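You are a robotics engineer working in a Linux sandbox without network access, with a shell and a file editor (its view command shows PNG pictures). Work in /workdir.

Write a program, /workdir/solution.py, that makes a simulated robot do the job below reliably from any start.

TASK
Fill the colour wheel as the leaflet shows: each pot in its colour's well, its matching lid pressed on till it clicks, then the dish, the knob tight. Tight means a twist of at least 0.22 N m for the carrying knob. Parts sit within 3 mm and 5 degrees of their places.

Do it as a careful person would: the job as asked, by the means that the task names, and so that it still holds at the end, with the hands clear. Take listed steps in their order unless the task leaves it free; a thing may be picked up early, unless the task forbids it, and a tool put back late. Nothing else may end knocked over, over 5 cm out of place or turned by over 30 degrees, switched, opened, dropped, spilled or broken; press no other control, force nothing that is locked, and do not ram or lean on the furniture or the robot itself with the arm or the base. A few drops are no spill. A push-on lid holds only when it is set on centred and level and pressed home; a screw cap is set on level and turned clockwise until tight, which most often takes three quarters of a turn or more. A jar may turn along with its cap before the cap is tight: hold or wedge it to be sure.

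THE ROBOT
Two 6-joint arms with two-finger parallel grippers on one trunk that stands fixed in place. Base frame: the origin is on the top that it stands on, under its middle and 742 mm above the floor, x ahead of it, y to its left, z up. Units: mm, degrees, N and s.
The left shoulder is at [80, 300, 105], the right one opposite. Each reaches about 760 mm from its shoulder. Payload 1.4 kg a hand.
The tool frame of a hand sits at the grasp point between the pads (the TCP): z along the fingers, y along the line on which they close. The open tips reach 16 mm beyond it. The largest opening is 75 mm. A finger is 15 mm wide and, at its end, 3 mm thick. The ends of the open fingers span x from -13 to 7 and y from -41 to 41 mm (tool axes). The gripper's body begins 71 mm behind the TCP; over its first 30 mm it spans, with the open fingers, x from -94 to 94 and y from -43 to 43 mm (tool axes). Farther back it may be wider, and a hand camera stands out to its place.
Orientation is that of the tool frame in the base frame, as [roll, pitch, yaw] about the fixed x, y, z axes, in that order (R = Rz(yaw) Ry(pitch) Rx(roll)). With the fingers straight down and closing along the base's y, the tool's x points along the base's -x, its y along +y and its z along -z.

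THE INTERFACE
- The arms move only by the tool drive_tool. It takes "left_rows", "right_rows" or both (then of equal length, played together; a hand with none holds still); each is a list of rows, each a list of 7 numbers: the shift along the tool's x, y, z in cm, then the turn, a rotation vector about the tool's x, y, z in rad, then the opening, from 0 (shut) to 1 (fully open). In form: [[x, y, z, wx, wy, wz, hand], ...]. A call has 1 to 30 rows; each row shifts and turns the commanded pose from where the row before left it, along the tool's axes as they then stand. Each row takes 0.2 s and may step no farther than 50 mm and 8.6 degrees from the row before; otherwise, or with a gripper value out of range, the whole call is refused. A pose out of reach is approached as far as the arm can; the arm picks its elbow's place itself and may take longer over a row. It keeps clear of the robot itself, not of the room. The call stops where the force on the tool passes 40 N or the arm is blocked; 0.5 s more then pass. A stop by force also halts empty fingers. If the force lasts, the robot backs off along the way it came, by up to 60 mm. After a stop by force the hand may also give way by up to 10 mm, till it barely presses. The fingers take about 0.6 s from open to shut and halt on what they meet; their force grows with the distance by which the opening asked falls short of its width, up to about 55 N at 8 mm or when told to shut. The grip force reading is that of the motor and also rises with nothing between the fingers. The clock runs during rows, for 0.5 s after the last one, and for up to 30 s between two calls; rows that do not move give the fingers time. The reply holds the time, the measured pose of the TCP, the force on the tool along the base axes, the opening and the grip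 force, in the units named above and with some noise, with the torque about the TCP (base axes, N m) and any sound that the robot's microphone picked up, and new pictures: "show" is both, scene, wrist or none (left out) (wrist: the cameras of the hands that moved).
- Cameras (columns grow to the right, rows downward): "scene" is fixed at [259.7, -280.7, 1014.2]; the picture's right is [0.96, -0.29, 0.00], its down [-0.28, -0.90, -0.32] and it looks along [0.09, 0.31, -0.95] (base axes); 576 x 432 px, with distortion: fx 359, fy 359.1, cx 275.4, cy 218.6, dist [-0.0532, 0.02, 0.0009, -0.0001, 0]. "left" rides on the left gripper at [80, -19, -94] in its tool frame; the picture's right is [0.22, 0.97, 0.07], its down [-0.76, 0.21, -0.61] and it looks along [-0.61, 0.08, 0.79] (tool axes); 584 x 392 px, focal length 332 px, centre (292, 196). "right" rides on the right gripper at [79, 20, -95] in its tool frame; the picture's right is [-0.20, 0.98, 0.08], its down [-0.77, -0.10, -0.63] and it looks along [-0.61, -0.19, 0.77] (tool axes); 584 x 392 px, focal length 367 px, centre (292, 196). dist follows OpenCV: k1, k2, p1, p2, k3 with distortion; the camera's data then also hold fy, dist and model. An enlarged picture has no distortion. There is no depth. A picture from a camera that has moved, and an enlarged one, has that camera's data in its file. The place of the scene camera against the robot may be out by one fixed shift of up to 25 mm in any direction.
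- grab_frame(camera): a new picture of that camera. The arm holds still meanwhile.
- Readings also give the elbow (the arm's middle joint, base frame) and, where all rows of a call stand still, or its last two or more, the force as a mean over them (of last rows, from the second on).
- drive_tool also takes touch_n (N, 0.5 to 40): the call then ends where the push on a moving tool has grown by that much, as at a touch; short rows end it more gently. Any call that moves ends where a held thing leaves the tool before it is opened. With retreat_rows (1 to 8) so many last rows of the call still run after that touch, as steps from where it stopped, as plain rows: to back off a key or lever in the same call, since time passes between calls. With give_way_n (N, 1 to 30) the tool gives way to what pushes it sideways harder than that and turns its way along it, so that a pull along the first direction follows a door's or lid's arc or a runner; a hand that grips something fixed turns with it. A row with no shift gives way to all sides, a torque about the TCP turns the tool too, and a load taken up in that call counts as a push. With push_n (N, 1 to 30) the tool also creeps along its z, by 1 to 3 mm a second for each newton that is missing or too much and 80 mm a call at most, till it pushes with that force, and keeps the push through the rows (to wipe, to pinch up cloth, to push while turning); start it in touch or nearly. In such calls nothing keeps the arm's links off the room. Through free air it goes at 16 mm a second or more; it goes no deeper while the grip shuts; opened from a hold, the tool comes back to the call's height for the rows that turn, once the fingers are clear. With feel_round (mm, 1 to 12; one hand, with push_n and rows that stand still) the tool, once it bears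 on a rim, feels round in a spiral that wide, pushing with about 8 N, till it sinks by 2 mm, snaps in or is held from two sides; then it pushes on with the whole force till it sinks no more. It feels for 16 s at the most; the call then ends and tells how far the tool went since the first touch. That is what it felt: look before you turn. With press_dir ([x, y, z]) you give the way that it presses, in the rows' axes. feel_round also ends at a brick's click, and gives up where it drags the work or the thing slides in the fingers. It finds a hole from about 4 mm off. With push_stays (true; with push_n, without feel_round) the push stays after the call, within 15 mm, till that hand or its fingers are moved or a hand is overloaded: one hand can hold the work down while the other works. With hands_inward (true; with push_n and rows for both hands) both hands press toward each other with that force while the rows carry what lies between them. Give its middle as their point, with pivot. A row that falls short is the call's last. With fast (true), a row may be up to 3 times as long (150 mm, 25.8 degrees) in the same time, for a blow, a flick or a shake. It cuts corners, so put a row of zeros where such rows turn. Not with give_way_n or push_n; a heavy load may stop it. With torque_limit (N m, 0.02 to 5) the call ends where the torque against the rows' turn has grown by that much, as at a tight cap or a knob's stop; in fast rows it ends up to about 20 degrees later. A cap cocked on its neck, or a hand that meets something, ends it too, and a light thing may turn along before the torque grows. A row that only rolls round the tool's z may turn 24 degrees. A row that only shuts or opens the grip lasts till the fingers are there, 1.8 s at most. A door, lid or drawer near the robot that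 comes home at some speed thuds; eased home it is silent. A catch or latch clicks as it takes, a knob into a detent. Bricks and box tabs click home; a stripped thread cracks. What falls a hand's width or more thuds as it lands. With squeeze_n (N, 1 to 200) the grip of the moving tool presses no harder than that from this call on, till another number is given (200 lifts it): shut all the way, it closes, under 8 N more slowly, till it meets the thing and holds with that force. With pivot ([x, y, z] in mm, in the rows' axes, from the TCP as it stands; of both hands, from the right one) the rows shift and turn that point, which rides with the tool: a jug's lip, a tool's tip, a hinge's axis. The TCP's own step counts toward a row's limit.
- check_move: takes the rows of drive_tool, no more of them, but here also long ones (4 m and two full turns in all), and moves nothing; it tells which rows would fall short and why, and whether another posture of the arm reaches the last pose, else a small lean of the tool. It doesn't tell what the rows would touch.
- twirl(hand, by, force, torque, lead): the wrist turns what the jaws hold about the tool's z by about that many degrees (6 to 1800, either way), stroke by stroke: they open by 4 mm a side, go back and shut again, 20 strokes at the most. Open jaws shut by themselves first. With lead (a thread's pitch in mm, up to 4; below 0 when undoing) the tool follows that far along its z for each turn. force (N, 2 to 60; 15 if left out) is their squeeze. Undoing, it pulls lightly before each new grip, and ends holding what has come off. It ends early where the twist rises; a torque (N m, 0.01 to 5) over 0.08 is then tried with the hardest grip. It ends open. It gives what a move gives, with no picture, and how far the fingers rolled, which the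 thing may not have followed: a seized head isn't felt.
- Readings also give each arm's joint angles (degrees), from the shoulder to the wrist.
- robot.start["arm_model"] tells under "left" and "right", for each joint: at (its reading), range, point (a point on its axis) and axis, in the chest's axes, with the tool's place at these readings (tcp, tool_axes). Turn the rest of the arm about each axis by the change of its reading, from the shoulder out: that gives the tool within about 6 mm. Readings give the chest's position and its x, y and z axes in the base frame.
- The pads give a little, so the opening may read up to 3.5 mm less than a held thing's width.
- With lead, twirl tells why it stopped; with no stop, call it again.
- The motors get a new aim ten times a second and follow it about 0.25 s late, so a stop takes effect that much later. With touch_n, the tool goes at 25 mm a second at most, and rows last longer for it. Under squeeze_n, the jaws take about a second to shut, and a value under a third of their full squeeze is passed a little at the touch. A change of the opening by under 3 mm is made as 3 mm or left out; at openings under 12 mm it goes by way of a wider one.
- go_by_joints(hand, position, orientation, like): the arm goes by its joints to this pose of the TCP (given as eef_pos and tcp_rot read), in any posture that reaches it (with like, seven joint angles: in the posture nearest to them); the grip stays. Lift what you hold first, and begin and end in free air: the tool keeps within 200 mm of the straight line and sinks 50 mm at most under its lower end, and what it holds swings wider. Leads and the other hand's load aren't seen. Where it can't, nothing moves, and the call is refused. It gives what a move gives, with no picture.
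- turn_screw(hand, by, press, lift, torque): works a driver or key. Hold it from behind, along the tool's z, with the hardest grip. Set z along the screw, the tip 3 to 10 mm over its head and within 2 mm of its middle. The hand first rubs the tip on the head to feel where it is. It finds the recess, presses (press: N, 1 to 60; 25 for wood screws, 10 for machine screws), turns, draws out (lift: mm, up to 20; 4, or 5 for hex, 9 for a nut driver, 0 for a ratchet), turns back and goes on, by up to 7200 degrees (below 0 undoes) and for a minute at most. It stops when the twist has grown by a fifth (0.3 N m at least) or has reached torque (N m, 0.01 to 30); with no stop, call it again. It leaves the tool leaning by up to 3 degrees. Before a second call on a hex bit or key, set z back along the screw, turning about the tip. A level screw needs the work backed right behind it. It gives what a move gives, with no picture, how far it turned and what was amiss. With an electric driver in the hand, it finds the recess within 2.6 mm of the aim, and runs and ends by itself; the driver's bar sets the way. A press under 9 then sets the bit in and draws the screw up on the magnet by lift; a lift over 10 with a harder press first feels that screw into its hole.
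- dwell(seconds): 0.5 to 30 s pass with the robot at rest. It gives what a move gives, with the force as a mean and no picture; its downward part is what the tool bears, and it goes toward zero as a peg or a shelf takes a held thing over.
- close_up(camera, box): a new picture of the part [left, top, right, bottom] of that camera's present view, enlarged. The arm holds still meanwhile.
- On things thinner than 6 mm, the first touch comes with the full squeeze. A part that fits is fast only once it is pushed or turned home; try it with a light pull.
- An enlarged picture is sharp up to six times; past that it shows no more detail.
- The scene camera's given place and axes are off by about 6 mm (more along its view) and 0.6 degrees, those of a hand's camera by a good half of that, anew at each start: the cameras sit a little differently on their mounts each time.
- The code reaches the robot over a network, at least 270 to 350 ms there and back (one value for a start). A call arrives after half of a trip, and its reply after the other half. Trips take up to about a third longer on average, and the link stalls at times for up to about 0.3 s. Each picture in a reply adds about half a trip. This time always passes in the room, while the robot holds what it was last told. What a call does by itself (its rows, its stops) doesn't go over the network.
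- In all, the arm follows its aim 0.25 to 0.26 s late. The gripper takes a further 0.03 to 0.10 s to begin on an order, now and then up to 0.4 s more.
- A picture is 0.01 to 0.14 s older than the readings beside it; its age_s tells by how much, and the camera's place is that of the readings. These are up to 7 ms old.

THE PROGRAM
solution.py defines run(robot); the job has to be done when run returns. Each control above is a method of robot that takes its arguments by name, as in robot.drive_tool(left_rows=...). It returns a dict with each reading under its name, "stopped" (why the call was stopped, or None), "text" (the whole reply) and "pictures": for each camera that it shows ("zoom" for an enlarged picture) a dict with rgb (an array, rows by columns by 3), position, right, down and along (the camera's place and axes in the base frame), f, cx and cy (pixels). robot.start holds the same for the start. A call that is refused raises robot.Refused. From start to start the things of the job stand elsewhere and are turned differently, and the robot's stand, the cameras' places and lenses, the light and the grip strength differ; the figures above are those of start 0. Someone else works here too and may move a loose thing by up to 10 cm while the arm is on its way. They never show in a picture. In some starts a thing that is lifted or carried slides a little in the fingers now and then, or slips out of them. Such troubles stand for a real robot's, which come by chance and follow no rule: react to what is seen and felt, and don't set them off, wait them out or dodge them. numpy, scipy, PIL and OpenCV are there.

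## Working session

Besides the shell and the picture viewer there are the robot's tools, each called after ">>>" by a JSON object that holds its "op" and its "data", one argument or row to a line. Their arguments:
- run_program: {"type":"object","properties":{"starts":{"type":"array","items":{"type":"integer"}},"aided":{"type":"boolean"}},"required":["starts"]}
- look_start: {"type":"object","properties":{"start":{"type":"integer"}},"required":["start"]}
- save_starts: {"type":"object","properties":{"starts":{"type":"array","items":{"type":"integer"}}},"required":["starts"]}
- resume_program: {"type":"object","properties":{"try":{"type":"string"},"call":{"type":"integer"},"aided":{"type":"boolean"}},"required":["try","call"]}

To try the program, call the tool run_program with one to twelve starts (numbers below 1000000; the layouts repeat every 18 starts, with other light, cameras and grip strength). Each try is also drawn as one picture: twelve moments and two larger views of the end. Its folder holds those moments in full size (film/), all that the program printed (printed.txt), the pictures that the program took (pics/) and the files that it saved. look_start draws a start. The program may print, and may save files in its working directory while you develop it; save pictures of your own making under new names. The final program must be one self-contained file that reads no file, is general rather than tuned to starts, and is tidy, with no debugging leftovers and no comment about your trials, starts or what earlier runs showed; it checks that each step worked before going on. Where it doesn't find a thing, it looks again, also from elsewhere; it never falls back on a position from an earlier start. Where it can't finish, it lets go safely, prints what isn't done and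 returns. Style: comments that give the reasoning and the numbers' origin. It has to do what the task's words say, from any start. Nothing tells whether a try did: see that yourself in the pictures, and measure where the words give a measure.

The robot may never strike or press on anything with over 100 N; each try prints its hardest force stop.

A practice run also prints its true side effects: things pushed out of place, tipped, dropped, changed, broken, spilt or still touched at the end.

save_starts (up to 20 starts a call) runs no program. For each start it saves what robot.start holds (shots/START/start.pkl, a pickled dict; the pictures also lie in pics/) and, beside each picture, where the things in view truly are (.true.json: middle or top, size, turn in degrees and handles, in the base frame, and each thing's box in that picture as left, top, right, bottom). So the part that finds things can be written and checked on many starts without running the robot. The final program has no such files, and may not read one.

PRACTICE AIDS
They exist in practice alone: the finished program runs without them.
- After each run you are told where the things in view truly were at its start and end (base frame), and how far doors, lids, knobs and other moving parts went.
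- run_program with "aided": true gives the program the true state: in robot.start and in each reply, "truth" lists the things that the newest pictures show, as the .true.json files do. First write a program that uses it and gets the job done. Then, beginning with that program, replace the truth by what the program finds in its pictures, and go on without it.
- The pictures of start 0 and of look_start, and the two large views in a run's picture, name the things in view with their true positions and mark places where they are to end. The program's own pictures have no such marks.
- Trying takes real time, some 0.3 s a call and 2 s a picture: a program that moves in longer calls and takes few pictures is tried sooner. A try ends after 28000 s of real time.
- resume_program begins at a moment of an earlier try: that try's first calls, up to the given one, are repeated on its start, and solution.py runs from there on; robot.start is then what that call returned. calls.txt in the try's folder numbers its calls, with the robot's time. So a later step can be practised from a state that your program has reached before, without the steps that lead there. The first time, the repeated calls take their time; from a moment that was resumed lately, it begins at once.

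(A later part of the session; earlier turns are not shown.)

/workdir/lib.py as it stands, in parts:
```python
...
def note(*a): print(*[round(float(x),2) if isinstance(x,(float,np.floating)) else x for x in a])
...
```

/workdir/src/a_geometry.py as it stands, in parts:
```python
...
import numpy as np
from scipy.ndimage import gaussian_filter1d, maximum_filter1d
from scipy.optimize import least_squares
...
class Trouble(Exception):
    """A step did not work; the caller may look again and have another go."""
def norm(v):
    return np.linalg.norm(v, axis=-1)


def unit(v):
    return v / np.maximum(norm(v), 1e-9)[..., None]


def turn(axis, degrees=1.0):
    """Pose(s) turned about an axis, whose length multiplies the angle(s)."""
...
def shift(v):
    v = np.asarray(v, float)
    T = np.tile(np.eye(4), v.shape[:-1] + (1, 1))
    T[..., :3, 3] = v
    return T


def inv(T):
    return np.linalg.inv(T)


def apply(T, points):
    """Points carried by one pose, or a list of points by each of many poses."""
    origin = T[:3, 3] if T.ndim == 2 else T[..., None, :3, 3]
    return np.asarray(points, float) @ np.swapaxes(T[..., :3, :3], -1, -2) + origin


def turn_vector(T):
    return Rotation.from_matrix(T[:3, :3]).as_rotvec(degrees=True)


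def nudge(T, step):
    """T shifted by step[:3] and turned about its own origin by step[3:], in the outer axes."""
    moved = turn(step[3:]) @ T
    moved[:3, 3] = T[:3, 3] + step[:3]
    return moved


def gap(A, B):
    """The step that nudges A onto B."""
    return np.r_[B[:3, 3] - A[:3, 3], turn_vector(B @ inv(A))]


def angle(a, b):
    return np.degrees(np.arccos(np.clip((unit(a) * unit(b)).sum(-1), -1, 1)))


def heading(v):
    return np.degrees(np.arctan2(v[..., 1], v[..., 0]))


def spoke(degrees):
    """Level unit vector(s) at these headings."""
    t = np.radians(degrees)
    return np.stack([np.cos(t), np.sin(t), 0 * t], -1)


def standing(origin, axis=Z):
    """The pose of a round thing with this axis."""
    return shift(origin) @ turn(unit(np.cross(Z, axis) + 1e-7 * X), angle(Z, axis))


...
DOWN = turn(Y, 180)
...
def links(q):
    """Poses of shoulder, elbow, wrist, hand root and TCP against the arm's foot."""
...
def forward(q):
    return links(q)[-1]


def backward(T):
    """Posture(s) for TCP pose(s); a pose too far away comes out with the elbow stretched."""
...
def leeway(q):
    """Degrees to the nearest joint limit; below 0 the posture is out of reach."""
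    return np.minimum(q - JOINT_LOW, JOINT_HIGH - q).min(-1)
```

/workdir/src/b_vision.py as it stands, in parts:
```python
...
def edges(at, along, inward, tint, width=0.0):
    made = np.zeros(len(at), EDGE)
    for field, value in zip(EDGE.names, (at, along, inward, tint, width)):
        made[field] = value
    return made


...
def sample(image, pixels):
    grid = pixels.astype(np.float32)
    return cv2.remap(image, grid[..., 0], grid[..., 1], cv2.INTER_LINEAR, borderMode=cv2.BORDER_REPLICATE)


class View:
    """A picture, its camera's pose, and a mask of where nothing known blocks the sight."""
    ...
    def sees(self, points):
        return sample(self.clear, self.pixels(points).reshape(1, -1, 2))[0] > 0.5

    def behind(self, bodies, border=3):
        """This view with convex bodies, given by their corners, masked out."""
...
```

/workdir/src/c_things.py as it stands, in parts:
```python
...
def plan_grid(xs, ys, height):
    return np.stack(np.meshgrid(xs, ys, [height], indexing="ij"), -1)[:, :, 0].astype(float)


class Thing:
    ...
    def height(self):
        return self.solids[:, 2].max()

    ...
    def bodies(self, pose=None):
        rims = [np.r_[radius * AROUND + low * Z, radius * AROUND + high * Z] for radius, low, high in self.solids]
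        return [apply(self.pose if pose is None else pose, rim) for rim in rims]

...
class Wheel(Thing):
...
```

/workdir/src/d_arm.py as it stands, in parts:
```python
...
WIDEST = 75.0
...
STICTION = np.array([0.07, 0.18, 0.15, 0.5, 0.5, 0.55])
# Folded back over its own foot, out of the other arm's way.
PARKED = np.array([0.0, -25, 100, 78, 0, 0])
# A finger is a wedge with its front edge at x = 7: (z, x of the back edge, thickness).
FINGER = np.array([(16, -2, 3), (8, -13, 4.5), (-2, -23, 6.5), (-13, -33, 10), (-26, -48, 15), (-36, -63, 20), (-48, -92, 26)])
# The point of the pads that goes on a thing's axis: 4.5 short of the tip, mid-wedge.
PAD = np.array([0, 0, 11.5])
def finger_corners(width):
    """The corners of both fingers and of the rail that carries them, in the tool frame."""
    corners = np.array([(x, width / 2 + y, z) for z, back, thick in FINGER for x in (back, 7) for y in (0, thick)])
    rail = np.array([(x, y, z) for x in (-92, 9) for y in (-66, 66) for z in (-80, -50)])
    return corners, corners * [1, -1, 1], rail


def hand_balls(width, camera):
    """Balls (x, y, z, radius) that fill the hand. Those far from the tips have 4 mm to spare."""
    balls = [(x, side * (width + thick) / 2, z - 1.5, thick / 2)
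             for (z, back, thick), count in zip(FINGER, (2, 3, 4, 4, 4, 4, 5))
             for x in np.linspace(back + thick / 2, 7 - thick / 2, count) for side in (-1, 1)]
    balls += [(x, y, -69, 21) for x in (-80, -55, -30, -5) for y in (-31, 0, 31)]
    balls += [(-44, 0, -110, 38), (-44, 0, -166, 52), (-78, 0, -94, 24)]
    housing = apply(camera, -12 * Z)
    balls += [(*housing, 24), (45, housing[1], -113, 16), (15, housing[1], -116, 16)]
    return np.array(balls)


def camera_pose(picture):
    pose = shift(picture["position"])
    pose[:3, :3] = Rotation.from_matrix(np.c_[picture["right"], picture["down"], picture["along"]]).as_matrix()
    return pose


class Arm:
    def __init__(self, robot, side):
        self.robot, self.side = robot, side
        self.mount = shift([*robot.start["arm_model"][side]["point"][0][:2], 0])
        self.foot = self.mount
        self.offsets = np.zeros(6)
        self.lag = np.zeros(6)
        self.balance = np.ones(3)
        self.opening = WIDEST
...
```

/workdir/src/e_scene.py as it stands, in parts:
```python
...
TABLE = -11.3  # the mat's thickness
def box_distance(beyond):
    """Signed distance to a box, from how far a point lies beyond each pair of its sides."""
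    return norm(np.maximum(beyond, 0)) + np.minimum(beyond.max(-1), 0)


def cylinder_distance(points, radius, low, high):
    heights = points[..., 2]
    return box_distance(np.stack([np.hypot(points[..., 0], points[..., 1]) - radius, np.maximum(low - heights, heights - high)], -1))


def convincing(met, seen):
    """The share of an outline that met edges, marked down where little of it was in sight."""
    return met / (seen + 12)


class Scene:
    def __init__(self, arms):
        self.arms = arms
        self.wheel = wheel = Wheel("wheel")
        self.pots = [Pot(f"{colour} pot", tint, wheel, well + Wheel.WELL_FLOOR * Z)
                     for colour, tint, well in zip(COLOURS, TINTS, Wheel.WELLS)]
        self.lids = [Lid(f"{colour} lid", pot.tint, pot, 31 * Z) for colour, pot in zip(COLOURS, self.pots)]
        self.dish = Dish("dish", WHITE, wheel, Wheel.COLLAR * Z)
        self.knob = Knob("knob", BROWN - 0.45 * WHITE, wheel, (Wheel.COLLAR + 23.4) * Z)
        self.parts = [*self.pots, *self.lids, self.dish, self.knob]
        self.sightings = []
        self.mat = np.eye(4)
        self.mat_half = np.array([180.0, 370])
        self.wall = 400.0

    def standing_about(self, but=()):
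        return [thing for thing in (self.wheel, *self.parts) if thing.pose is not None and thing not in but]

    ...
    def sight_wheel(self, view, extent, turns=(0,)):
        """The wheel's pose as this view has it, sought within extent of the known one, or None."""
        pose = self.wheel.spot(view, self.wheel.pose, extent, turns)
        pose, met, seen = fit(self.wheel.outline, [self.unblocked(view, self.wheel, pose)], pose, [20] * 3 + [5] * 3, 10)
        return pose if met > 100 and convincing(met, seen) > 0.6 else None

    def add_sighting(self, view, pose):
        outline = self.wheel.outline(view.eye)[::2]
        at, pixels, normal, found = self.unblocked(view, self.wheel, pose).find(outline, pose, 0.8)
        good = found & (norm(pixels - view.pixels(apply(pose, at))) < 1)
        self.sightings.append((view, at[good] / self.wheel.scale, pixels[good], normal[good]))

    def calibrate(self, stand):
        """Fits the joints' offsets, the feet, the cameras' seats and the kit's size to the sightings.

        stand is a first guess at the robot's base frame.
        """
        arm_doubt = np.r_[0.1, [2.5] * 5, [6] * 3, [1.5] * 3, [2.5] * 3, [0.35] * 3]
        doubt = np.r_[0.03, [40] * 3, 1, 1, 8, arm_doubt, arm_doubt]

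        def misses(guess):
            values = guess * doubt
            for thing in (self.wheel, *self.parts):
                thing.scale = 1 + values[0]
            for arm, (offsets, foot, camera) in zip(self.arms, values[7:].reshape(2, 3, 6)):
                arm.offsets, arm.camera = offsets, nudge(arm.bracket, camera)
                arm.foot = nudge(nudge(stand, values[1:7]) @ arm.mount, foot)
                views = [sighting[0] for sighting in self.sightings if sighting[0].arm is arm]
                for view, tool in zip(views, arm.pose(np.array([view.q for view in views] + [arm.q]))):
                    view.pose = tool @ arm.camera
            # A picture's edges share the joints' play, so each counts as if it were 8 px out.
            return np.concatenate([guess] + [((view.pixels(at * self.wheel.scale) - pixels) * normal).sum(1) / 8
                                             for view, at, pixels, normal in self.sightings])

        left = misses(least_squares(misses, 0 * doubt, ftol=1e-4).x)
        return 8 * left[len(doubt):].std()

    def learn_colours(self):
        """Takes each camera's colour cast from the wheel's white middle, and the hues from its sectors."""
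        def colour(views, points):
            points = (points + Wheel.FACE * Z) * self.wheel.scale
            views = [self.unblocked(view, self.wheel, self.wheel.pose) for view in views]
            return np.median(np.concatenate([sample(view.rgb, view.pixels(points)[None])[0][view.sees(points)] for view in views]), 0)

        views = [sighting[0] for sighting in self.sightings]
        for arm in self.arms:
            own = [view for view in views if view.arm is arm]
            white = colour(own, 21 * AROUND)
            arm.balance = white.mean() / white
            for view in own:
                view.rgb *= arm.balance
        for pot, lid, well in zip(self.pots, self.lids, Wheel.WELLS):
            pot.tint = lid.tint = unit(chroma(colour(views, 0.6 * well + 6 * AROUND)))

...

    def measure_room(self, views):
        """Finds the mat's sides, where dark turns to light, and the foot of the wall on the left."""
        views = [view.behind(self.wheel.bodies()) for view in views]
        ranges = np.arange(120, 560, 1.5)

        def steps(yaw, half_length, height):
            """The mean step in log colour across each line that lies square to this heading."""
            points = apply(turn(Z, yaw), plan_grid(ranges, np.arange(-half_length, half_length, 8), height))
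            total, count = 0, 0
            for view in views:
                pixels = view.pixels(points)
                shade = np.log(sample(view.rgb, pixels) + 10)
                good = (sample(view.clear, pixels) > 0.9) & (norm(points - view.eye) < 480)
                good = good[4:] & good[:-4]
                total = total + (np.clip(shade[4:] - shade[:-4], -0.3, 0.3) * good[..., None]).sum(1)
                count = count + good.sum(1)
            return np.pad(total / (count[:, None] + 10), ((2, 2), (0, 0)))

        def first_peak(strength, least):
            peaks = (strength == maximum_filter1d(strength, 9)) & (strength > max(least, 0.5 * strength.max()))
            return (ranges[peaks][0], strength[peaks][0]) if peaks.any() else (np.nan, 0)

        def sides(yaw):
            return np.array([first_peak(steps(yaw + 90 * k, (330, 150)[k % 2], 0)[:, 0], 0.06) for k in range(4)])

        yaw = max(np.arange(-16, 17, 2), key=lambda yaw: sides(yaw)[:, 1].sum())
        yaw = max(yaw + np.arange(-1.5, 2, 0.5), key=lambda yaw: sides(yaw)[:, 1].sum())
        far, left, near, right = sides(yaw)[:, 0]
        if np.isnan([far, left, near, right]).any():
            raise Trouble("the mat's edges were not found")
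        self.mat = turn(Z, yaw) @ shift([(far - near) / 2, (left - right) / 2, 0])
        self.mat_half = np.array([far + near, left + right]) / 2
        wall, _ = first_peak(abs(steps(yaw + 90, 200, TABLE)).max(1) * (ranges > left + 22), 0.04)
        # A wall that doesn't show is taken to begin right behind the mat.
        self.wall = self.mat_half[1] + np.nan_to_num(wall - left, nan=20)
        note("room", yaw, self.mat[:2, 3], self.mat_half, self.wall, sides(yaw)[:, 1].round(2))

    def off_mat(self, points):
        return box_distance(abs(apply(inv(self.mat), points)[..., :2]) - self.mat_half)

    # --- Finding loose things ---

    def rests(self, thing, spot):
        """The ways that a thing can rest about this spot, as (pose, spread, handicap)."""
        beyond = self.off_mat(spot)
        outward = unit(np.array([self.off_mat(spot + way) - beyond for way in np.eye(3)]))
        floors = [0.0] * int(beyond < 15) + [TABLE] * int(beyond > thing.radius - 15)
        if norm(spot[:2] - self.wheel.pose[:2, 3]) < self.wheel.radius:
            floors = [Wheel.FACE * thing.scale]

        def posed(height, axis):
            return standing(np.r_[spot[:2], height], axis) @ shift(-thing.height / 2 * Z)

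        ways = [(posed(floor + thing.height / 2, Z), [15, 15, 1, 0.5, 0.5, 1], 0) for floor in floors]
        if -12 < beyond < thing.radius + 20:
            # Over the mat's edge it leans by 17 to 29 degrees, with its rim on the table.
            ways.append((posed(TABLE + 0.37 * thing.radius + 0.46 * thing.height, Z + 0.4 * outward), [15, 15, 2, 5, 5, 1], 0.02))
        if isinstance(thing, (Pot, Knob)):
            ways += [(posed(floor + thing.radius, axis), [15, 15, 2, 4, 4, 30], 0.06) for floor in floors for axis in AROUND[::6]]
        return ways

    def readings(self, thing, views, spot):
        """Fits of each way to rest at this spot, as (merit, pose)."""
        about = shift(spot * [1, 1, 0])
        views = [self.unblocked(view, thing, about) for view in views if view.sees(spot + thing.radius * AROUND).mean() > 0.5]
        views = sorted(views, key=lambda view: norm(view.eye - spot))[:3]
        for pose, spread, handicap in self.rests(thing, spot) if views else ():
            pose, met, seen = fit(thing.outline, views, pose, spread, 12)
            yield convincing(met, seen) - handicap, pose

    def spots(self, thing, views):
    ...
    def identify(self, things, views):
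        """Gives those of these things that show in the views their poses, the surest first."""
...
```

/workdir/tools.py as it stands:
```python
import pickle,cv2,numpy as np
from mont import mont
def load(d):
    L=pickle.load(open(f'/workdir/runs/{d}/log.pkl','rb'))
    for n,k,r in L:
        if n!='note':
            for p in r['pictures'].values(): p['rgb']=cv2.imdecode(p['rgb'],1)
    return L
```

View /workdir/tmp/a.png

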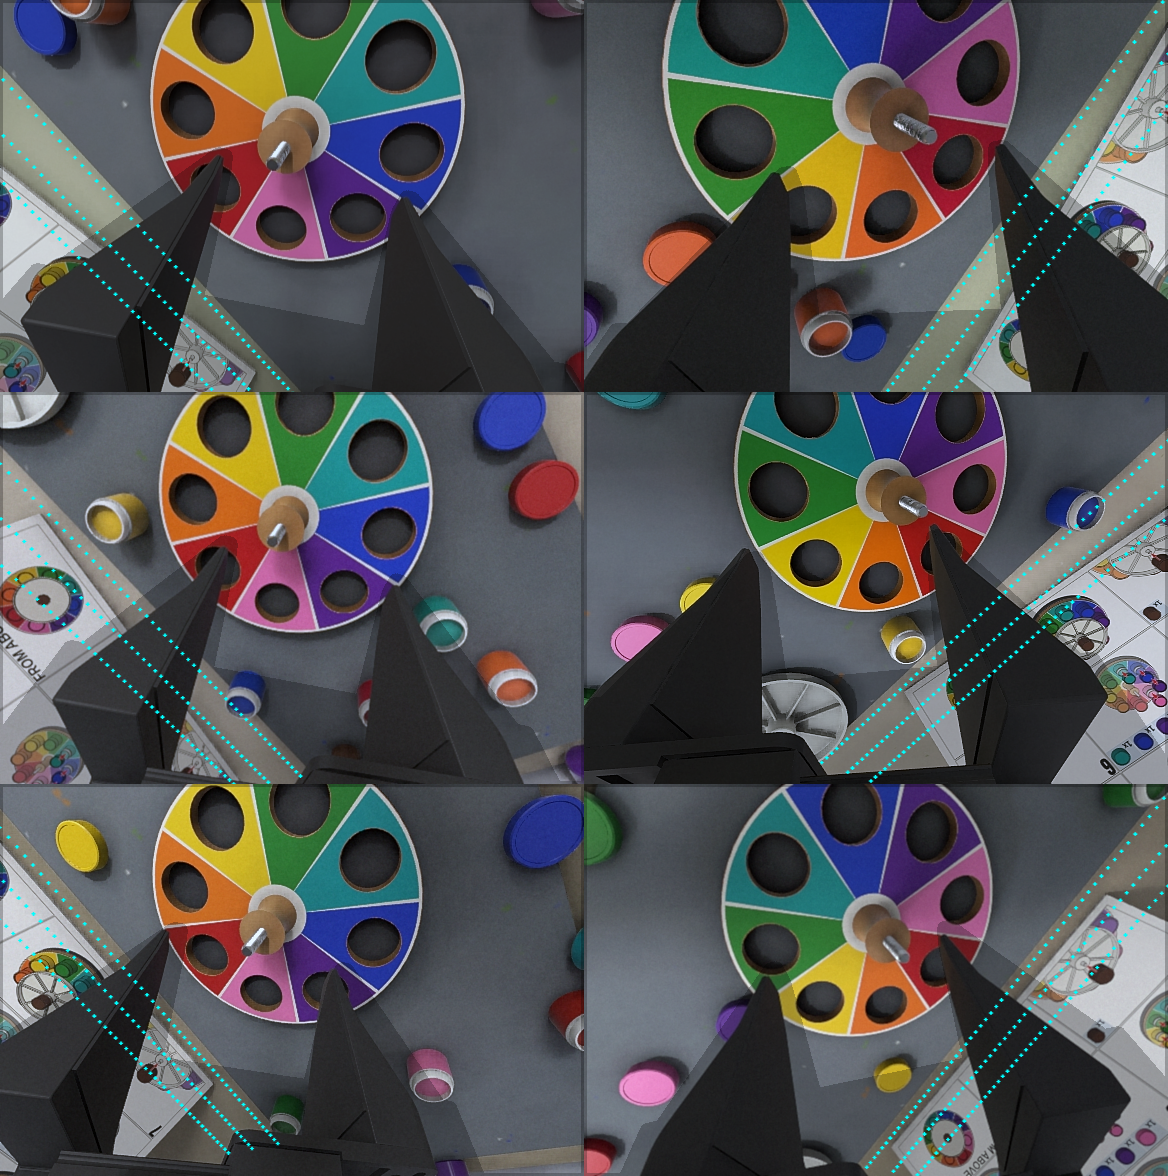

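View /workdir/runs/009_start4/film.png

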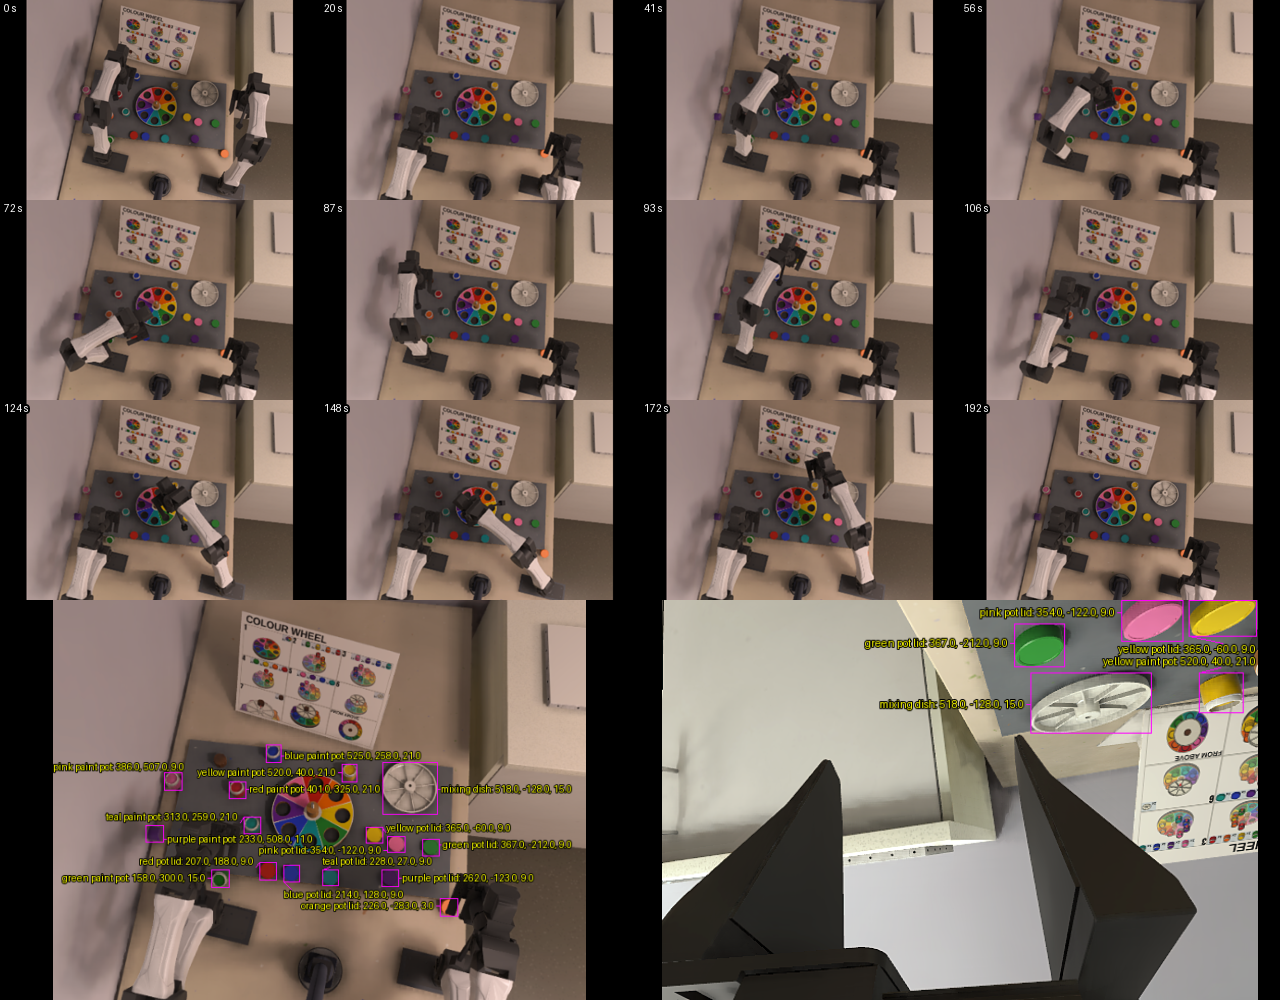

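```bash
cd /workdir && python3 - <<'E'
import re
p='src/d_arm.py';s=open(p).read()
s=s.replace('''# Folded back over its own foot, out of the other arm's way.
PARKED = np.array([0.0, -25, 100, 78, 0, 0])
# A finger is a wedge with its front edge at x = 7: (z, x of the back edge, thickness).
FINGER = np.array([(16, -2, 3), (8, -13, 4.5), (-2, -23, 6.5), (-13, -33, 10), (-26, -48, 15), (-36, -63, 20), (-48, -92, 26)])
''','''# Raised over its own foot, out of the other arm's way.
PARKED = np.array([0.0, -10, 50, 80, 0, 0])
# A finger is a wedge with its front edge at x = 7. Traced in the hand cameras' pictures,
# from the tip up: (z, x of the back edge, thickness).
FINGER = np.array([(16, -4.3, 2.7), (11, -9.7, 3.4), (0, -17.9, 4.9), (-12, -26.9, 7), (-24, -45, 12), (-35, -62, 16.7), (-48, -92, 26)])
PADDING = 0.65  # the pads stand this far proud of the fingers
''')
s=s.replace("(x, width / 2 + y, z) for z","(x, width / 2 + PADDING + y, z) for z")
s=s.replace('''def hand_balls(''','''def open_fingers(eye):
    """The open fingers' silhouette: down the back edge, over the tip and up the outer edge."""
    knots = np.array([(back, 0, z) for z, back, _ in FINGER[3::-1]] + [(6, 0, 16), (6, 2.7, 16)]
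                     + [(7, thick, z) for z, _, thick in FINGER[2:6]]) + (WIDEST / 2 + PADDING) * Y
    inwards = [Y] * 4 + [-Z] + [-Y] * 4
    return np.concatenate([edges(np.linspace(a, b, 6)[1:-1] * mirror, unit(b - a) * mirror, inward * mirror, -WHITE)
                           for a, b, inward in zip(knots, knots[1:], inwards) for mirror in (1, 1 - 2 * Y)])


def hand_balls(''')
s=s.replace("side * (width + thick) / 2, z - 1.5","side * (width / 2 + PADDING + thick / 2), z - 1.5")
s=s[:s.index('class Arm:')]+'''def paced(path):
    """Rows along a path of postures, slow at both ends and well within 50 mm and 8.6 degrees each."""
    poses = forward(path)
    steps = inv(poses[:-1]) @ poses[1:]
    turns = np.degrees(Rotation.from_matrix(steps[:, :3, :3]).magnitude())
    sizes = np.max([norm(steps[:, :3, 3]) / 24, turns / 4.5, abs(np.diff(path, axis=0)).max(1) / 5], 0)
    gone = np.r_[0, np.cumsum(sizes + 1e-6)]
    wanted = gone[-1] * np.sin(np.linspace(0, np.pi / 2, int(gone[-1]) + 3)[1:]) ** 2
    return np.stack([np.interp(wanted, gone, joint) for joint in path.T], -1)


class Arm:
    def __init__(self, robot, side):
        self.robot, self.side = robot, side
        self.mount = shift([*robot.start["arm_model"][side]["point"][0][:2], 0])
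        self.foot = self.mount
        self.offsets = np.zeros(6)
        self.lag = np.zeros(6)
        self.balance = np.ones(3)
        self.opening = WIDEST
        self.load = self.hold = None  # the held thing and its pose in the tool frame
        self.read(robot.start)
        self.camera = self.bracket = inv(self.tool) @ camera_pose(robot.start["pictures"][side])

    def read(self, reply):
        pose = shift(reply[self.side + "_eef_pos"])
        pose[:3, :3] = Rotation.from_euler("xyz", reply[self.side + "_tcp_rot"], degrees=True).as_matrix()
        self.q = backward(inv(self.mount) @ pose)
        self.width = reply[self.side + "_width"]
        self.force = np.array(reply.get(self.side + "_mean force", reply[self.side + "_ft_force"]))
        return reply

    def pose(self, q):
        return self.foot @ forward(q + self.offsets)

    def posture(self, pose):
        return backward(inv(self.foot) @ pose) - self.offsets

    @property
    def tool(self):
        return self.pose(self.q)

    @property
    def held(self):
        return self.tool @ self.hold

    def balls(self, q, width, laden):
        """Centres and radii of balls that fill the hand, the forearm and, if laden, the load."""
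        _, elbow, wrist, _, tool = (self.foot @ link for link in links(q + self.offsets))
        hand = hand_balls(width, self.camera)
        if laden and self.load:
            hand = np.r_[hand, np.pad(np.concatenate(self.load.bodies(self.hold))[::3], ((0, 0), (0, 1)))]
        forearm = [elbow[..., None, :3, 3] * (1 - k) + wrist[..., None, :3, 3] * k for k in (0, 0.35, 0.7, 1)]
        return np.concatenate([apply(tool, hand[:, :3]), *forearm], -2), np.r_[hand[:, 3], [45] * 4]

    def stump(self):
        """Its foot plate and first joints, as cylinders (pose, radius, low, high)."""
        plate = [(self.foot @ shift(y * Y), 45, 0, 22) for y in (-70, -25, 25, 70)]
        return plate + [(self.foot, 52, 0, 140)]

    def limbs(self, q):
        """The rest of the arm in this posture, as cylinders."""
        shoulder, elbow, wrist, _, tool = (self.foot @ link for link in links(q + self.offsets))
        forearm = standing(elbow[:3, 3], wrist[:3, 3] - elbow[:3, 3])
        return [(shoulder, 42, 0, 305), (forearm, 45, 0, 295), (tool, 105, -230, -45), (tool, 60, -45, 16)]

    def view(self, picture, past_fingers=True):
        view = View(picture, self.tool @ self.camera, self.balance)
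        if past_fingers:
            view = view.behind([apply(self.tool, corners) for corners in finger_corners(self.width)], 5)
        view.arm, view.q = self, self.q
        return view

    def picture(self):
        return self.read(self.robot.grab_frame(camera=self.side))["pictures"][self.side]

    def look(self):
        return self.view(self.picture())

    def find_fingers(self, views):
        """Corrects the camera's seat by the open fingers, which alone are dark in all these views."""
        view = copy.copy(views[0])
        brightest = np.max([view.rgb for view in views], (0, 3))
        view.rgb = np.dstack([np.minimum(brightest, 130)] * 3)
        view.pose, view.clear = self.bracket, np.ones_like(view.clear)
        seat, met, seen = fit(open_fingers, [view], np.eye(4), [8] * 3 + [0.3] * 3, 12)
        note("fingers", self.side, seat[:3, 3], met, seen)
        if met > 0.7 * seen:
            self.camera = self.bracket = inv(seat) @ self.bracket

    def play(self, postures, **options):
        """Drives through these postures, one a row. Gives the last reply."""
        aims, before = [self.q + self.lag], self.q
        for q in postures:
            # Leading each joint by its friction makes a long move end within about 2 mm.
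            self.lag = np.clip(self.lag + 0.1 * (q - before), -STICTION, STICTION)
            aims.append(q + self.lag)
            before = q
        poses = forward(aims)
        rows = [np.r_[step[:3, 3] / 10, np.radians(turn_vector(step)), self.opening / WIDEST].tolist()
                for step in inv(poses[:-1]) @ poses[1:]]
        for first in range(0, len(rows), 30):
            reply = self.read(self.robot.drive_tool(**{self.side + "_rows": rows[first:first + 30]}, **options))
            tell(reply)
            if self.load and self.width < self.load.width - 10:
                name, self.load = self.load.name, None
                raise Trouble(f"the {name} slipped out")
            if reply["stopped"]:
                break
        return reply

    def line(self, *poses, pace=8.0, rest=0, **options):
        """Goes straight through these poses, by pace mm a row, and rests for some rows."""
        path = []
        for start, end in zip((self.tool, *poses), poses):
            step = gap(start, end)
            count = int(max(norm(step[:3]) / pace, norm(step[3:]) / 4)) + 1
            path += [nudge(start, step * (k + 1) / count) for k in range(count)]
        postures = self.posture(np.array(path + path[-1:] * rest))
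        if leeway(postures).min() < min(-2.5, leeway(self.q) - 0.5):
            raise Trouble("a pose is out of reach")
        return self.play(postures, **options)

    def shift_by(self, step, rows=2, **options):
        """A fine move by the three big joints alone, since the wrist sticks most."""
        slopes = 10 * (self.pose(self.q + 0.1 * np.eye(6)[:3])[:, :3, 3] - self.tool[:3, 3])
        turns = np.linalg.solve(slopes @ slopes.T + 0.05 * np.eye(3), slopes @ step)
        shares = np.minimum(np.arange(1, rows + 2) / rows, 1)
        return self.play(self.q + shares[:, None] * np.r_[turns, 0, 0, 0], **options)

    def settle(self, point, within):
        for _ in range(4):
            if norm(point - self.tool[:3, 3]) > within:
                self.shift_by(0.85 * (point - self.tool[:3, 3]))

    def fingers(self, opening, **options):
        self.opening = min(opening, WIDEST)
        return self.play([self.q] * 2, **options)

    def press(self, force, rows, **options):
        """Pushes straight down."""
        return self.play([self.q] * rows, push_n=force, press_dir=(-self.tool[2, :3]).tolist(), **options)


'''
open(p,'w').write(s)

p='src/e_scene.py';s=open(p).read()
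s=s.replace('''        self.wall = 400.0
''','''        self.wall = 380.0
        # The robot's base frame. Until the wheel is seen, the origin is the middle of the arms' reach.
        self.stand = shift(-450 * X)
        for arm in arms:
            arm.foot = self.stand @ arm.mount
''')
s=s.replace('''    def calibrate(self, stand):
        """Fits the joints' offsets, the feet, the cameras' seats and the kit's size to the sightings.

        stand is a first guess at the robot's base frame.
        """
        arm_doubt = np.r_[0.1, [2.5] * 5, [6] * 3, [1.5] * 3, [2.5] * 3, [0.35] * 3]''','''    def calibrate(self):
        """Fits the joints' offsets, the feet, the cameras' seats and the kit's size to the sightings."""
        arm_doubt = np.r_[0.1, [2.5] * 5, [6] * 3, [1.5] * 3, [0.4] * 3, [0.35] * 3]''')
s=s.replace('''arm.offsets, arm.camera = offsets, nudge(arm.bracket, camera)
                arm.foot = nudge(nudge(stand,''','''arm.offsets, arm.camera = offsets, nudge(np.eye(4), camera) @ arm.bracket
                arm.foot = nudge(nudge(self.stand,''')
a=s.index('    def measure_room');b=s.index('    def off_mat')
s=s[:a]+'''    def measure_room(self, views):
        """Finds the mat's sides, where dark turns to light, and the foot of the wall on the left."""
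        views = [view.behind(self.wheel.bodies()) for view in views]
        across, ranges = np.arange(-600, 601, 2.5), np.arange(120, 540, 1.5)

        def slopes(height):
            """A plan at this height of the steps in log brightness, along x and y."""
            points, total, count = plan_grid(across, across, height), 0, 0
            for view in views:
                pixels = view.pixels(points)
                good = (sample(view.clear, pixels) > 0.9) & (angle(view.eye - points, Z) < 62)
                good = cv2.erode(good.astype(np.uint8), np.ones((5, 5)))[..., None]
                shade = cv2.GaussianBlur(np.log(sample(view.rgb, pixels)[..., 0] + 10), (0, 0), 1)
                total, count = total + good * np.dstack(np.gradient(shade)), count + good
            return np.dstack([total / np.maximum(count, 1), count > 0]).astype(np.float32)

        def steps(plan, yaw, half_length):
            """The median step across each line that lies square to this heading."""
            points = apply(turn(Z, yaw), plan_grid(ranges, np.arange(-half_length, half_length, 6), 0))
            values = gaussian_filter1d(sample(plan, (points[..., 1::-1] - across[0]) / 2.5), 1.5, axis=0)
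            known = values[..., 2] > 0.9
            middle = np.ma.median(np.ma.array(values[..., :2] @ spoke(yaw)[:2], mask=~known), 1)
            return middle.filled(0) * (known.mean(1) > 0.2)

        def first_peak(strength):
            peaks = (strength == maximum_filter1d(strength, 9)) & (strength > max(0.008, 0.4 * strength.max()))
            return (ranges[peaks][0], strength[peaks][0]) if peaks.any() else (np.nan, 0)

        def sides(yaw):
            return np.array([first_peak(steps(on_mat, yaw + 90 * k, (330, 160)[k % 2])) for k in range(4)])

        on_mat = slopes(0)
        yaw = max(np.arange(-20, 20, 0.5), key=lambda yaw: sides(yaw)[:, 1].sum())
        far, left, near, right = sides(yaw)[:, 0]
        note("room", yaw, sides(yaw)[:, 0], (100 * sides(yaw)[:, 1]).round(1))
        if np.isnan([far, left, near, right]).any():
            return False
        self.mat = turn(Z, yaw) @ shift([(far - near) / 2, (left - right) / 2, 0])
        self.mat_half = np.array([far + near, left + right]) / 2
        wall, _ = first_peak(abs(steps(slopes(TABLE), yaw + 90, 200)) * (ranges > left + 22))
        # A wall that doesn't show is taken to begin right behind the mat.
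        self.wall = self.mat_half[1] + np.nan_to_num(wall - left, nan=20)
        note("wall", self.wall, self.mat_half)
        return True

'''+s[b:]
s=s.replace('''    # --- Finding loose things ---
''','''    def clearance(self, centres, radii, but=(), more=()):
        """The least gap between these balls and the room, the things and more cylinders."""
        on_mat = apply(inv(self.mat), centres)
        x, y, z = np.moveaxis(on_mat, -1, 0)
        # Fingertips have to come within 3 mm of the floor, so it is counted 6 farther off.
        floor = 6 + np.minimum(z - TABLE, box_distance(abs(on_mat + 50 * Z) - [*self.mat_half, 50]))
        # The leaflet stands behind the mat and leans back by over 25 degrees.
        leaflet = 0.9 * (self.mat_half[0] + 15 - x) + 0.42 * z
        gaps = np.min([floor, leaflet, self.wall - y], 0)
        cylinders = [(thing.pose, *solid) for thing in self.standing_about(but) for solid in thing.solids]
        cylinders += [(self.stand, 60, 0, 1000), *more] + [part for arm in self.arms for part in arm.stump()]
        for pose, radius, low, high in cylinders:
            near = norm(centres - pose[:3, 3]) < radii + np.hypot(radius, max(high, -low)) + 50
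            gaps[near] = np.minimum(gaps[near], cylinder_distance(apply(inv(pose), centres[near]), radius, low, high))
        return (gaps - radii).min(-1)

    def room(self, arm, q, width=None, but=()):
        """The clearance of an arm in these postures while the other is parked.

        With a width it is that of the bare hand so far open, else of the hand as it is.
        """
        others = [limb for other in self.arms if other is not arm for limb in other.limbs(PARKED)]
        return self.clearance(*arm.balls(q, width or max(arm.width, arm.opening), width is None), but, others)

    # --- Finding loose things ---
''')
s=s.replace('''        views = sorted(views, key=lambda view: norm(view.eye - spot))[:3]
        for pose, spread, handicap in self.rests(thing, spot) if views else ():
            pose, met, seen = fit(thing.outline, views, pose, spread, 12)
            yield convincing(met, seen) - handicap, pose
''','''        views.sort(key=lambda view: norm(view.eye - spot) / (0.01 + view.sees(spot + thing.radius * AROUND).mean()))
        for view in views[:2]:
            for pose, spread, handicap in self.rests(thing, spot):
                pose, met, seen = fit(thing.outline, [view], pose, spread, 12)
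                yield convincing(met, seen) - handicap, pose
''')
s=s.replace("[15, 15, 1, 0.5, 0.5, 1], 0)","[15, 15, 1.5, 0.5, 0.5, 1], 0)")
open(p,'w').write(s)
E
cat > src/f_plan.py <<'E'
# ---------------------------------------------------------------------------
# Planning: how to get somewhere, how to hold a thing and where to look from.
# ---------------------------------------------------------------------------

HOVER = 40.0  # from this far above a grasp the fingertips clear a pot by about 20
HEADINGS = turn(Z, np.arange(0, 360, 10))
# Beyond these pitches the gripper's body or the camera comes down to the mat.
PITCHES = np.array([-34, -22, -10, 0, 10, 18, 26, 34, 42, 50, 56])


def shortfall(value, wanted, usual):
    """A cost that is 1 where a value falls short by the usual amount."""
    return (np.maximum(wanted - value, 0) / usual) ** 2


def raised(tool, rise):
    """Tool pose(s) drawn back upward, square to the line on which the fingers close."""
    closing = tool[..., :3, 1]
    return shift(rise * unit(Z - closing[..., 2:] * closing)) @ tool


def route(scene, arm, goal):
    """Postures to a goal: all joints turn evenly, and the shoulder lifts the hand over what is in the way.

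    A load is carried no higher than need be, so that it has not far to fall.
    """
    shares = np.r_[[0] * 20, np.linspace(0, 1, 41), [1] * 20]
    columns = np.round(40 * shares).astype(int)
    lifts = np.arange(21)
    ways = []
    for detour in (0, -12, 12, -30, 30):
        along = shares[20:-20, None, None]
        grid = arm.q + along * (goal - arm.q) + np.sin(np.pi * along) * detour * np.eye(6)[0] - 1.5 * lifts[:, None] * np.eye(6)[1]
        room = scene.room(arm, grid)
        centres, radii = arm.balls(grid, arm.width, True)
        # Below 50 mm it could meet a pot that someone has moved.
        costs = shortfall(room, 28, 4) + shortfall((centres[..., 2] - radii).min(-1), 55, 8) + 0.1 * lifts
        costs += shortfall(norm(links(grid)[3][..., :2, 3]), 110, 5)  # over its foot the swing is ill defined
        totals = [np.where(lifts == 0, 0, np.inf)]
        for column in columns:
            totals.append(minimum_filter1d(totals[-1], 3) + costs[column])
        chosen = [0]
        for total in totals[-2:0:-1]:
            chosen.insert(0, np.where(abs(lifts - chosen[0]) <= 1, total, np.inf).argmin())
        ways.append((room[columns, chosen].min() - min(room[0, 0], room[-1, 0], 15), grid[columns, chosen]))
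        if ways[-1][0] > -2:
            break
    spare, path = max(ways, key=lambda way: way[0])
    note("  route", arm.side, goal.round(), "spare", spare, len(ways)) if len(ways) > 1 else None
    if spare < -8:
        raise Trouble("there is no free way for the arm")
    return paced(path)


def travel(scene, arm, goal):
    """Parks the other arm, then takes this one to a posture."""
    moves = [(other, PARKED) for other in scene.arms if other is not arm and abs(other.q - PARKED).max() > 8]
    for mover, posture in moves + [(arm, goal)]:
        if mover.play(route(scene, mover, posture))["stopped"]:
            raise Trouble("the arm was stopped on its way")
        if abs(mover.q - posture).max() > 4:
            note("  off by", mover.q - posture)
            mover.play(paced(np.linspace(mover.q, posture)))


def grasps(thing, lean=0.0):
    """Tool poses against a thing, one for each pitch, with the fingertips at its GRIP height."""
    pitches = np.radians(PITCHES)
    heights = thing.GRIP * thing.scale + 4.5 * np.cos(pitches) + 6 * abs(np.sin(pitches))
    return shift(heights[:, None] * Z) @ turn(X, lean) @ turn(Y, -PITCHES) @ DOWN @ shift(-PAD)


def awkwardness(scene, arm, thing, tools, width, rises=(0, 12, 25, HOVER)):
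    """The cost of coming down to each of these tool poses; infinite where it can't be done."""
    q = arm.posture(np.array([raised(tools, rise) for rise in rises]))
    slack = leeway(q).min(0)
    room = np.zeros(slack.shape)
    if (slack > 0).any():
        room[slack > 0] = scene.room(arm, q[:, slack > 0], width, [thing]).min(0)
    _, _, elbow, _, side, roll = np.moveaxis(q[0], -1, 0)
    # A stretched arm sags more than the calibration knows.
    cost = shortfall(room, 12, 3.5) + shortfall(slack, 8, 4) + shortfall(elbow, 50, 10) + (side / 40) ** 2 + (roll / 120) ** 2
    return np.where(room > 1, cost, np.inf)


def best_headings(scene, arm, thing, pose, holds, width):
    """For each grasp, the cost and tool pose at the best heading round the thing's axis."""
    tools = pose @ HEADINGS @ holds[:, None]
    costs = awkwardness(scene, arm, thing, tools, width)
    # Among equals, stay with what the arm is already poised for.
    costs += np.minimum(abs(arm.posture(raised(tools, HOVER)) - arm.q).max(-1) / 12, 1)
    return costs.min(1), tools[np.arange(len(holds)), costs.argmin(1)]


def resting_places(scene, thing, lying):
    """Free poses on the mat where a thing can be put down to be taken anew."""
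    far, side = scene.mat_half - thing.radius - 25
    spots = apply(scene.mat, plan_grid(np.arange(-far, far, 20), np.arange(-side, side, 20), 0)).reshape(-1, 3)
    room = np.min([norm(spots - other.pose[:3, 3]) - other.radius for other in scene.standing_about([thing])], 0)
    poses = []
    while room.max() > thing.radius + 15 and len(poses) < 10:
        poses.append(shift(spots[room.argmax()]))
        room[norm(spots - spots[room.argmax()]) < 90] = 0
    on_side = shift(thing.radius * Z) @ HEADINGS[::3] @ turn(Y, 90) @ shift(-thing.height / 2 * Z)
    return poses + [pose @ way for pose in poses[:6] for way in on_side if lying]


def plan_carry(scene, thing, holder=None):
    """The next leg of a thing's way to its place: (arm, tool pose, pose of the thing there).

    The tool pose is that for taking it or, given the arm that holds it, for putting it down.
    Where no one grasp suits both ends, the way leads over the mat, where either arm takes it anew.
    """
    wide, narrow = thing.width + 16, thing.width + 10
    # Pressed from a steep angle, a thing twists in the fingers.
    steepness = np.tile(((PITCHES - 12) / 20) ** 2, len(scene.arms))

    def options(pose, width, lean=0):
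        rated = [best_headings(scene, arm, thing, pose, grasps(thing, lean), width) for arm in scene.arms]
        return tuple(np.concatenate(part) for part in zip(*rated))

    if not holder:
        # A thing that is taken askew rights itself between the pads, or else when it is put down.
        leans = np.array([0, -12, 12, -24, 24])
        costs, tools = map(np.array, zip(*(options(thing.pose, wide + abs(lean) / 4, lean) for lean in leans)))
        costs += (leans[:, None] / 6) ** 2
        taking, tools = costs.min(0) + steepness, tools[costs.argmin(0), np.arange(costs.shape[1])]
    lying = angle((holder.held if holder else thing.pose)[:3, 2], Z) > 45
    for stops in ([thing.place], [thing.place] + resting_places(scene, thing, lying)):
        there = np.array([options(stop, narrow)[0] for stop in stops])
        legs = (there[:, None] + there + steepness).min(-1) + 4
        onward = np.r_[0, legs[1:, 0]]
        onward = np.minimum(onward, (legs + onward).min(1))
        if holder:
            costs, tools = zip(*(best_headings(scene, holder, thing, stop, inv(holder.hold)[None], narrow) for stop in stops))
            totals = np.array(costs) + onward[:, None]
        else:
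            totals = taking + there + onward[:, None]
        if totals.min() < 14:
            break
    note("  plan", thing.name, "held" if holder else "", "cost", totals.min(), "direct", totals[0].min(), "stops", len(stops))
    if np.isinf(totals.min()):
        raise Trouble(f"the {thing.name} is out of the hands' reach")
    stop, choice = np.unravel_index(totals.argmin(), totals.shape)
    if holder:
        return holder, tools[stop][0], stops[stop]
    return scene.arms[choice // len(PITCHES)], tools[choice], stops[stop]


def lookouts(scene, arm, points):
    """Free postures over the mat, drawn at random, and how well each shows each point (0 to 1)."""
    postures = scene.chance.uniform([-85, -25, 52, 50, -25, -105], [85, 42, 125, 82, 25, 105], (4000, 6))
    heights = arm.pose(postures)[:, 2, 3]
    postures = postures[(heights > 125) & (heights < 270)]
    postures = postures[scene.room(arm, postures) > 40]
    cameras = arm.pose(postures) @ arm.camera
    blank = arm.view(arm.robot.start["pictures"][arm.side])
    if arm.load:
        blank = blank.behind(arm.load.bodies(arm.held))
    shown = sample(cv2.erode(blank.clear, np.ones((41, 41))), blank.pixels(apply(blank.pose @ inv(cameras), points)))
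    rays = cameras[:, None, :3, 3] - points
    return postures, shown * np.clip((62 - angle(rays, Z)) / 20, 0, 1) * np.clip((560 - norm(rays)) / 200, 0, 1)


E
cat > src/g_survey.py <<'E'
# ---------------------------------------------------------------------------
# Looking round.
# ---------------------------------------------------------------------------


def first_sighting(scene, arm):
    """Swings the arm inward, its fingers 200 mm above the table, until the wheel shows."""
    inward = -np.sign(arm.mount[1, 3])
    for swing in (30, 50, 10, 70):
        arm.play(paced(np.linspace(arm.q, [inward * swing, 0, 80, 83, 0, 0])))
        view = arm.look()
        pose = scene.sight_wheel(view, 280, range(0, 360, 5))
        if pose is not None:
            if not scene.sightings:
                scene.stand = inv(shift(pose[:3, 3]) @ turn(Z, heading(pose[:3, 0]))) @ scene.stand
            scene.add_sighting(view, pose)
            scene.calibrate()
            return view
    raise Trouble("the wheel was not found")


def study_wheel(scene, arm):
    """Views of the wheel from postures that differ as much as they can."""
    views = [first_sighting(scene, arm)]
    for _ in range(5):
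        postures, shown = lookouts(scene, arm, Wheel.WELLS + Wheel.FACE * Z)
        novelty = np.min([norm((postures - view.q) * [1.5, 1.5, 1.5, 1, 1, 0.5]) for view in views], 0)
        travel(scene, arm, postures[np.argmax(novelty * (shown.mean(1) > 0.6 * shown.mean(1).max()))])
        views.append(arm.look())
        pose = scene.sight_wheel(views[-1], 80)
        if pose is not None:
            scene.add_sighting(views[-1], pose)
            scene.calibrate()
    return views


def sweep(scene, arm, points, most):
    """Yields views until all these points have shown well, most of them twice."""
    postures, shown = lookouts(scene, arm, points)
    wanting = np.ones(len(points))
    for _ in range(most):
        gains = shown @ wanting**2
        if gains.max() < 0.012 * len(points):
            return
        travel(scene, arm, postures[gains.argmax()])
        wanting *= 1 - 0.75 * shown[gains.argmax()]
        shown[norm(postures - postures[gains.argmax()]) < 25] = 0
        yield arm.look()


def own_half(scene, arm):
    """Points on an arm's half of the mat and on the table round it."""
    far, side = scene.mat_half + 60
    points = plan_grid(np.arange(-far, far - 20, 25), np.sign(arm.mount[1, 3]) * np.arange(-25, side, 25), 10).reshape(-1, 3)
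    points = apply(scene.mat, points)
    return points[norm(points - scene.wheel.pose[:3, 3]) > scene.wheel.radius]


def survey(scene):
    """Calibrates both arms, measures the mat and finds the parts."""
    for arm in scene.arms:
        arm.play(paced(np.linspace(arm.q, PARKED)))
    views = []
    for arm in scene.arms:
        own = study_wheel(scene, arm)
        for view in sweep(scene, arm, own_half(scene, arm), 7):
            own.append(view)
            pose = scene.sight_wheel(view, 20)
            if pose is not None:
                scene.add_sighting(view, pose)
        arm.find_fingers(own)
        travel(scene, arm, PARKED)
        views += own
    error = scene.calibrate()
    note("calibrated", error, "scale", 150 * scene.wheel.scale, len(views), len(scene.sightings))
    for view in views:
        view.pose = view.arm.pose(view.q) @ view.arm.camera
    scene.learn_colours(views)
    while not scene.measure_room(views):
        if len(views) > 45:
            raise Trouble("the mat's edges were not found")
        views += [view for arm in scene.arms for view in sweep(scene, arm, own_half(scene, arm), 7)]
    scene.identify(scene.parts, views)
    snapshot("survey", scene, views)


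def search(scene, thing, last_seen):
    """Looks for a lost thing: first about where it was last seen, then everywhere."""
    around = plan_grid(np.arange(-100, 101, 25), np.arange(-100, 101, 25), 15).reshape(-1, 3) + last_seen * [1, 1, 0]
    arms = sorted(scene.arms, key=lambda arm: abs(norm(arm.foot[:3, 3] - last_seen) - 330))
    views = []
    for arm, points, most in [(arms[0], around, 3)] + [(arm, own_half(scene, arm), 7) for arm in arms]:
        arm.fingers(WIDEST)
        views += sweep(scene, arm, points, most)
        scene.identify([part for part in scene.parts if part.pose is None], views)
        snapshot("search", scene, views)
        if thing.pose is not None:
            return
    raise Trouble(f"the {thing.name} was not found")


E
python3 - <<'E'
p='/workdir/src/e_scene.py';s=open(p).read()
s=s.replace('''    def learn_colours(self):''','''    def learn_colours(self, views):''').replace('''        views = [sighting[0] for sighting in self.sightings]
        for arm in self.arms:
            own''','''        for arm in self.arms:
            own''').replace('''        self.sightings = []
''','''        self.sightings = []
        self.chance = np.random.default_rng(0)
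''')
open(p,'w').write(s)
p='/workdir/src/a_geometry.py';s=open(p).read()
s=s.replace("gaussian_filter1d, maximum_filter1d","gaussian_filter1d, maximum_filter1d, minimum_filter1d")
open(p,'w').write(s)
E
./py - <<'E'
from lib import *
L=load('013_start10')
for n,k,r in L:
    if n=='drive_tool' and ('push_n' in k or 'touch_n' in k): print(r['text']);print(list(r));break
for s in range(18):
    S,V,F=pickle.load(open(f'tmp/c{s}.pkl','rb'));print(s,S.arms[0].foot[:2,3].round(),S.arms[1].foot[:2,3].round(),end=' | ')
E
```

```text
0 [-352.  264.] [-472. -328.] | 1 [-463.  284.] [-342. -309.] | 2 [-316.  261.] [-266. -336.] | 3 [-372.  268.] [-470. -331.] | 4 [-295.  227.] [-367. -372.] | 5 [-395.  275.] [-382. -324.] | 6 [-267.  289.] [-264. -313.] | 7 [-325.  251.] [-440. -338.] | 8 [-471.  295.] [-414. -306.] | 9 [-388.  269.] [-395. -331.] | 10 [-425.  259.] [-443. -336.] | 11 [-484.  303.] [-359. -285.] | 12 [-326.  254.] [-447. -336.] | 13 [-493.  268.] [-385. -324.] | 14 [-411.  271.] [-396. -326.] | 15 [-371.  284.] [-447. -307.] | 16 [-383.  306.] [-444. -295.] | 17 [-321.  276.] [-451. -310.] | 
```

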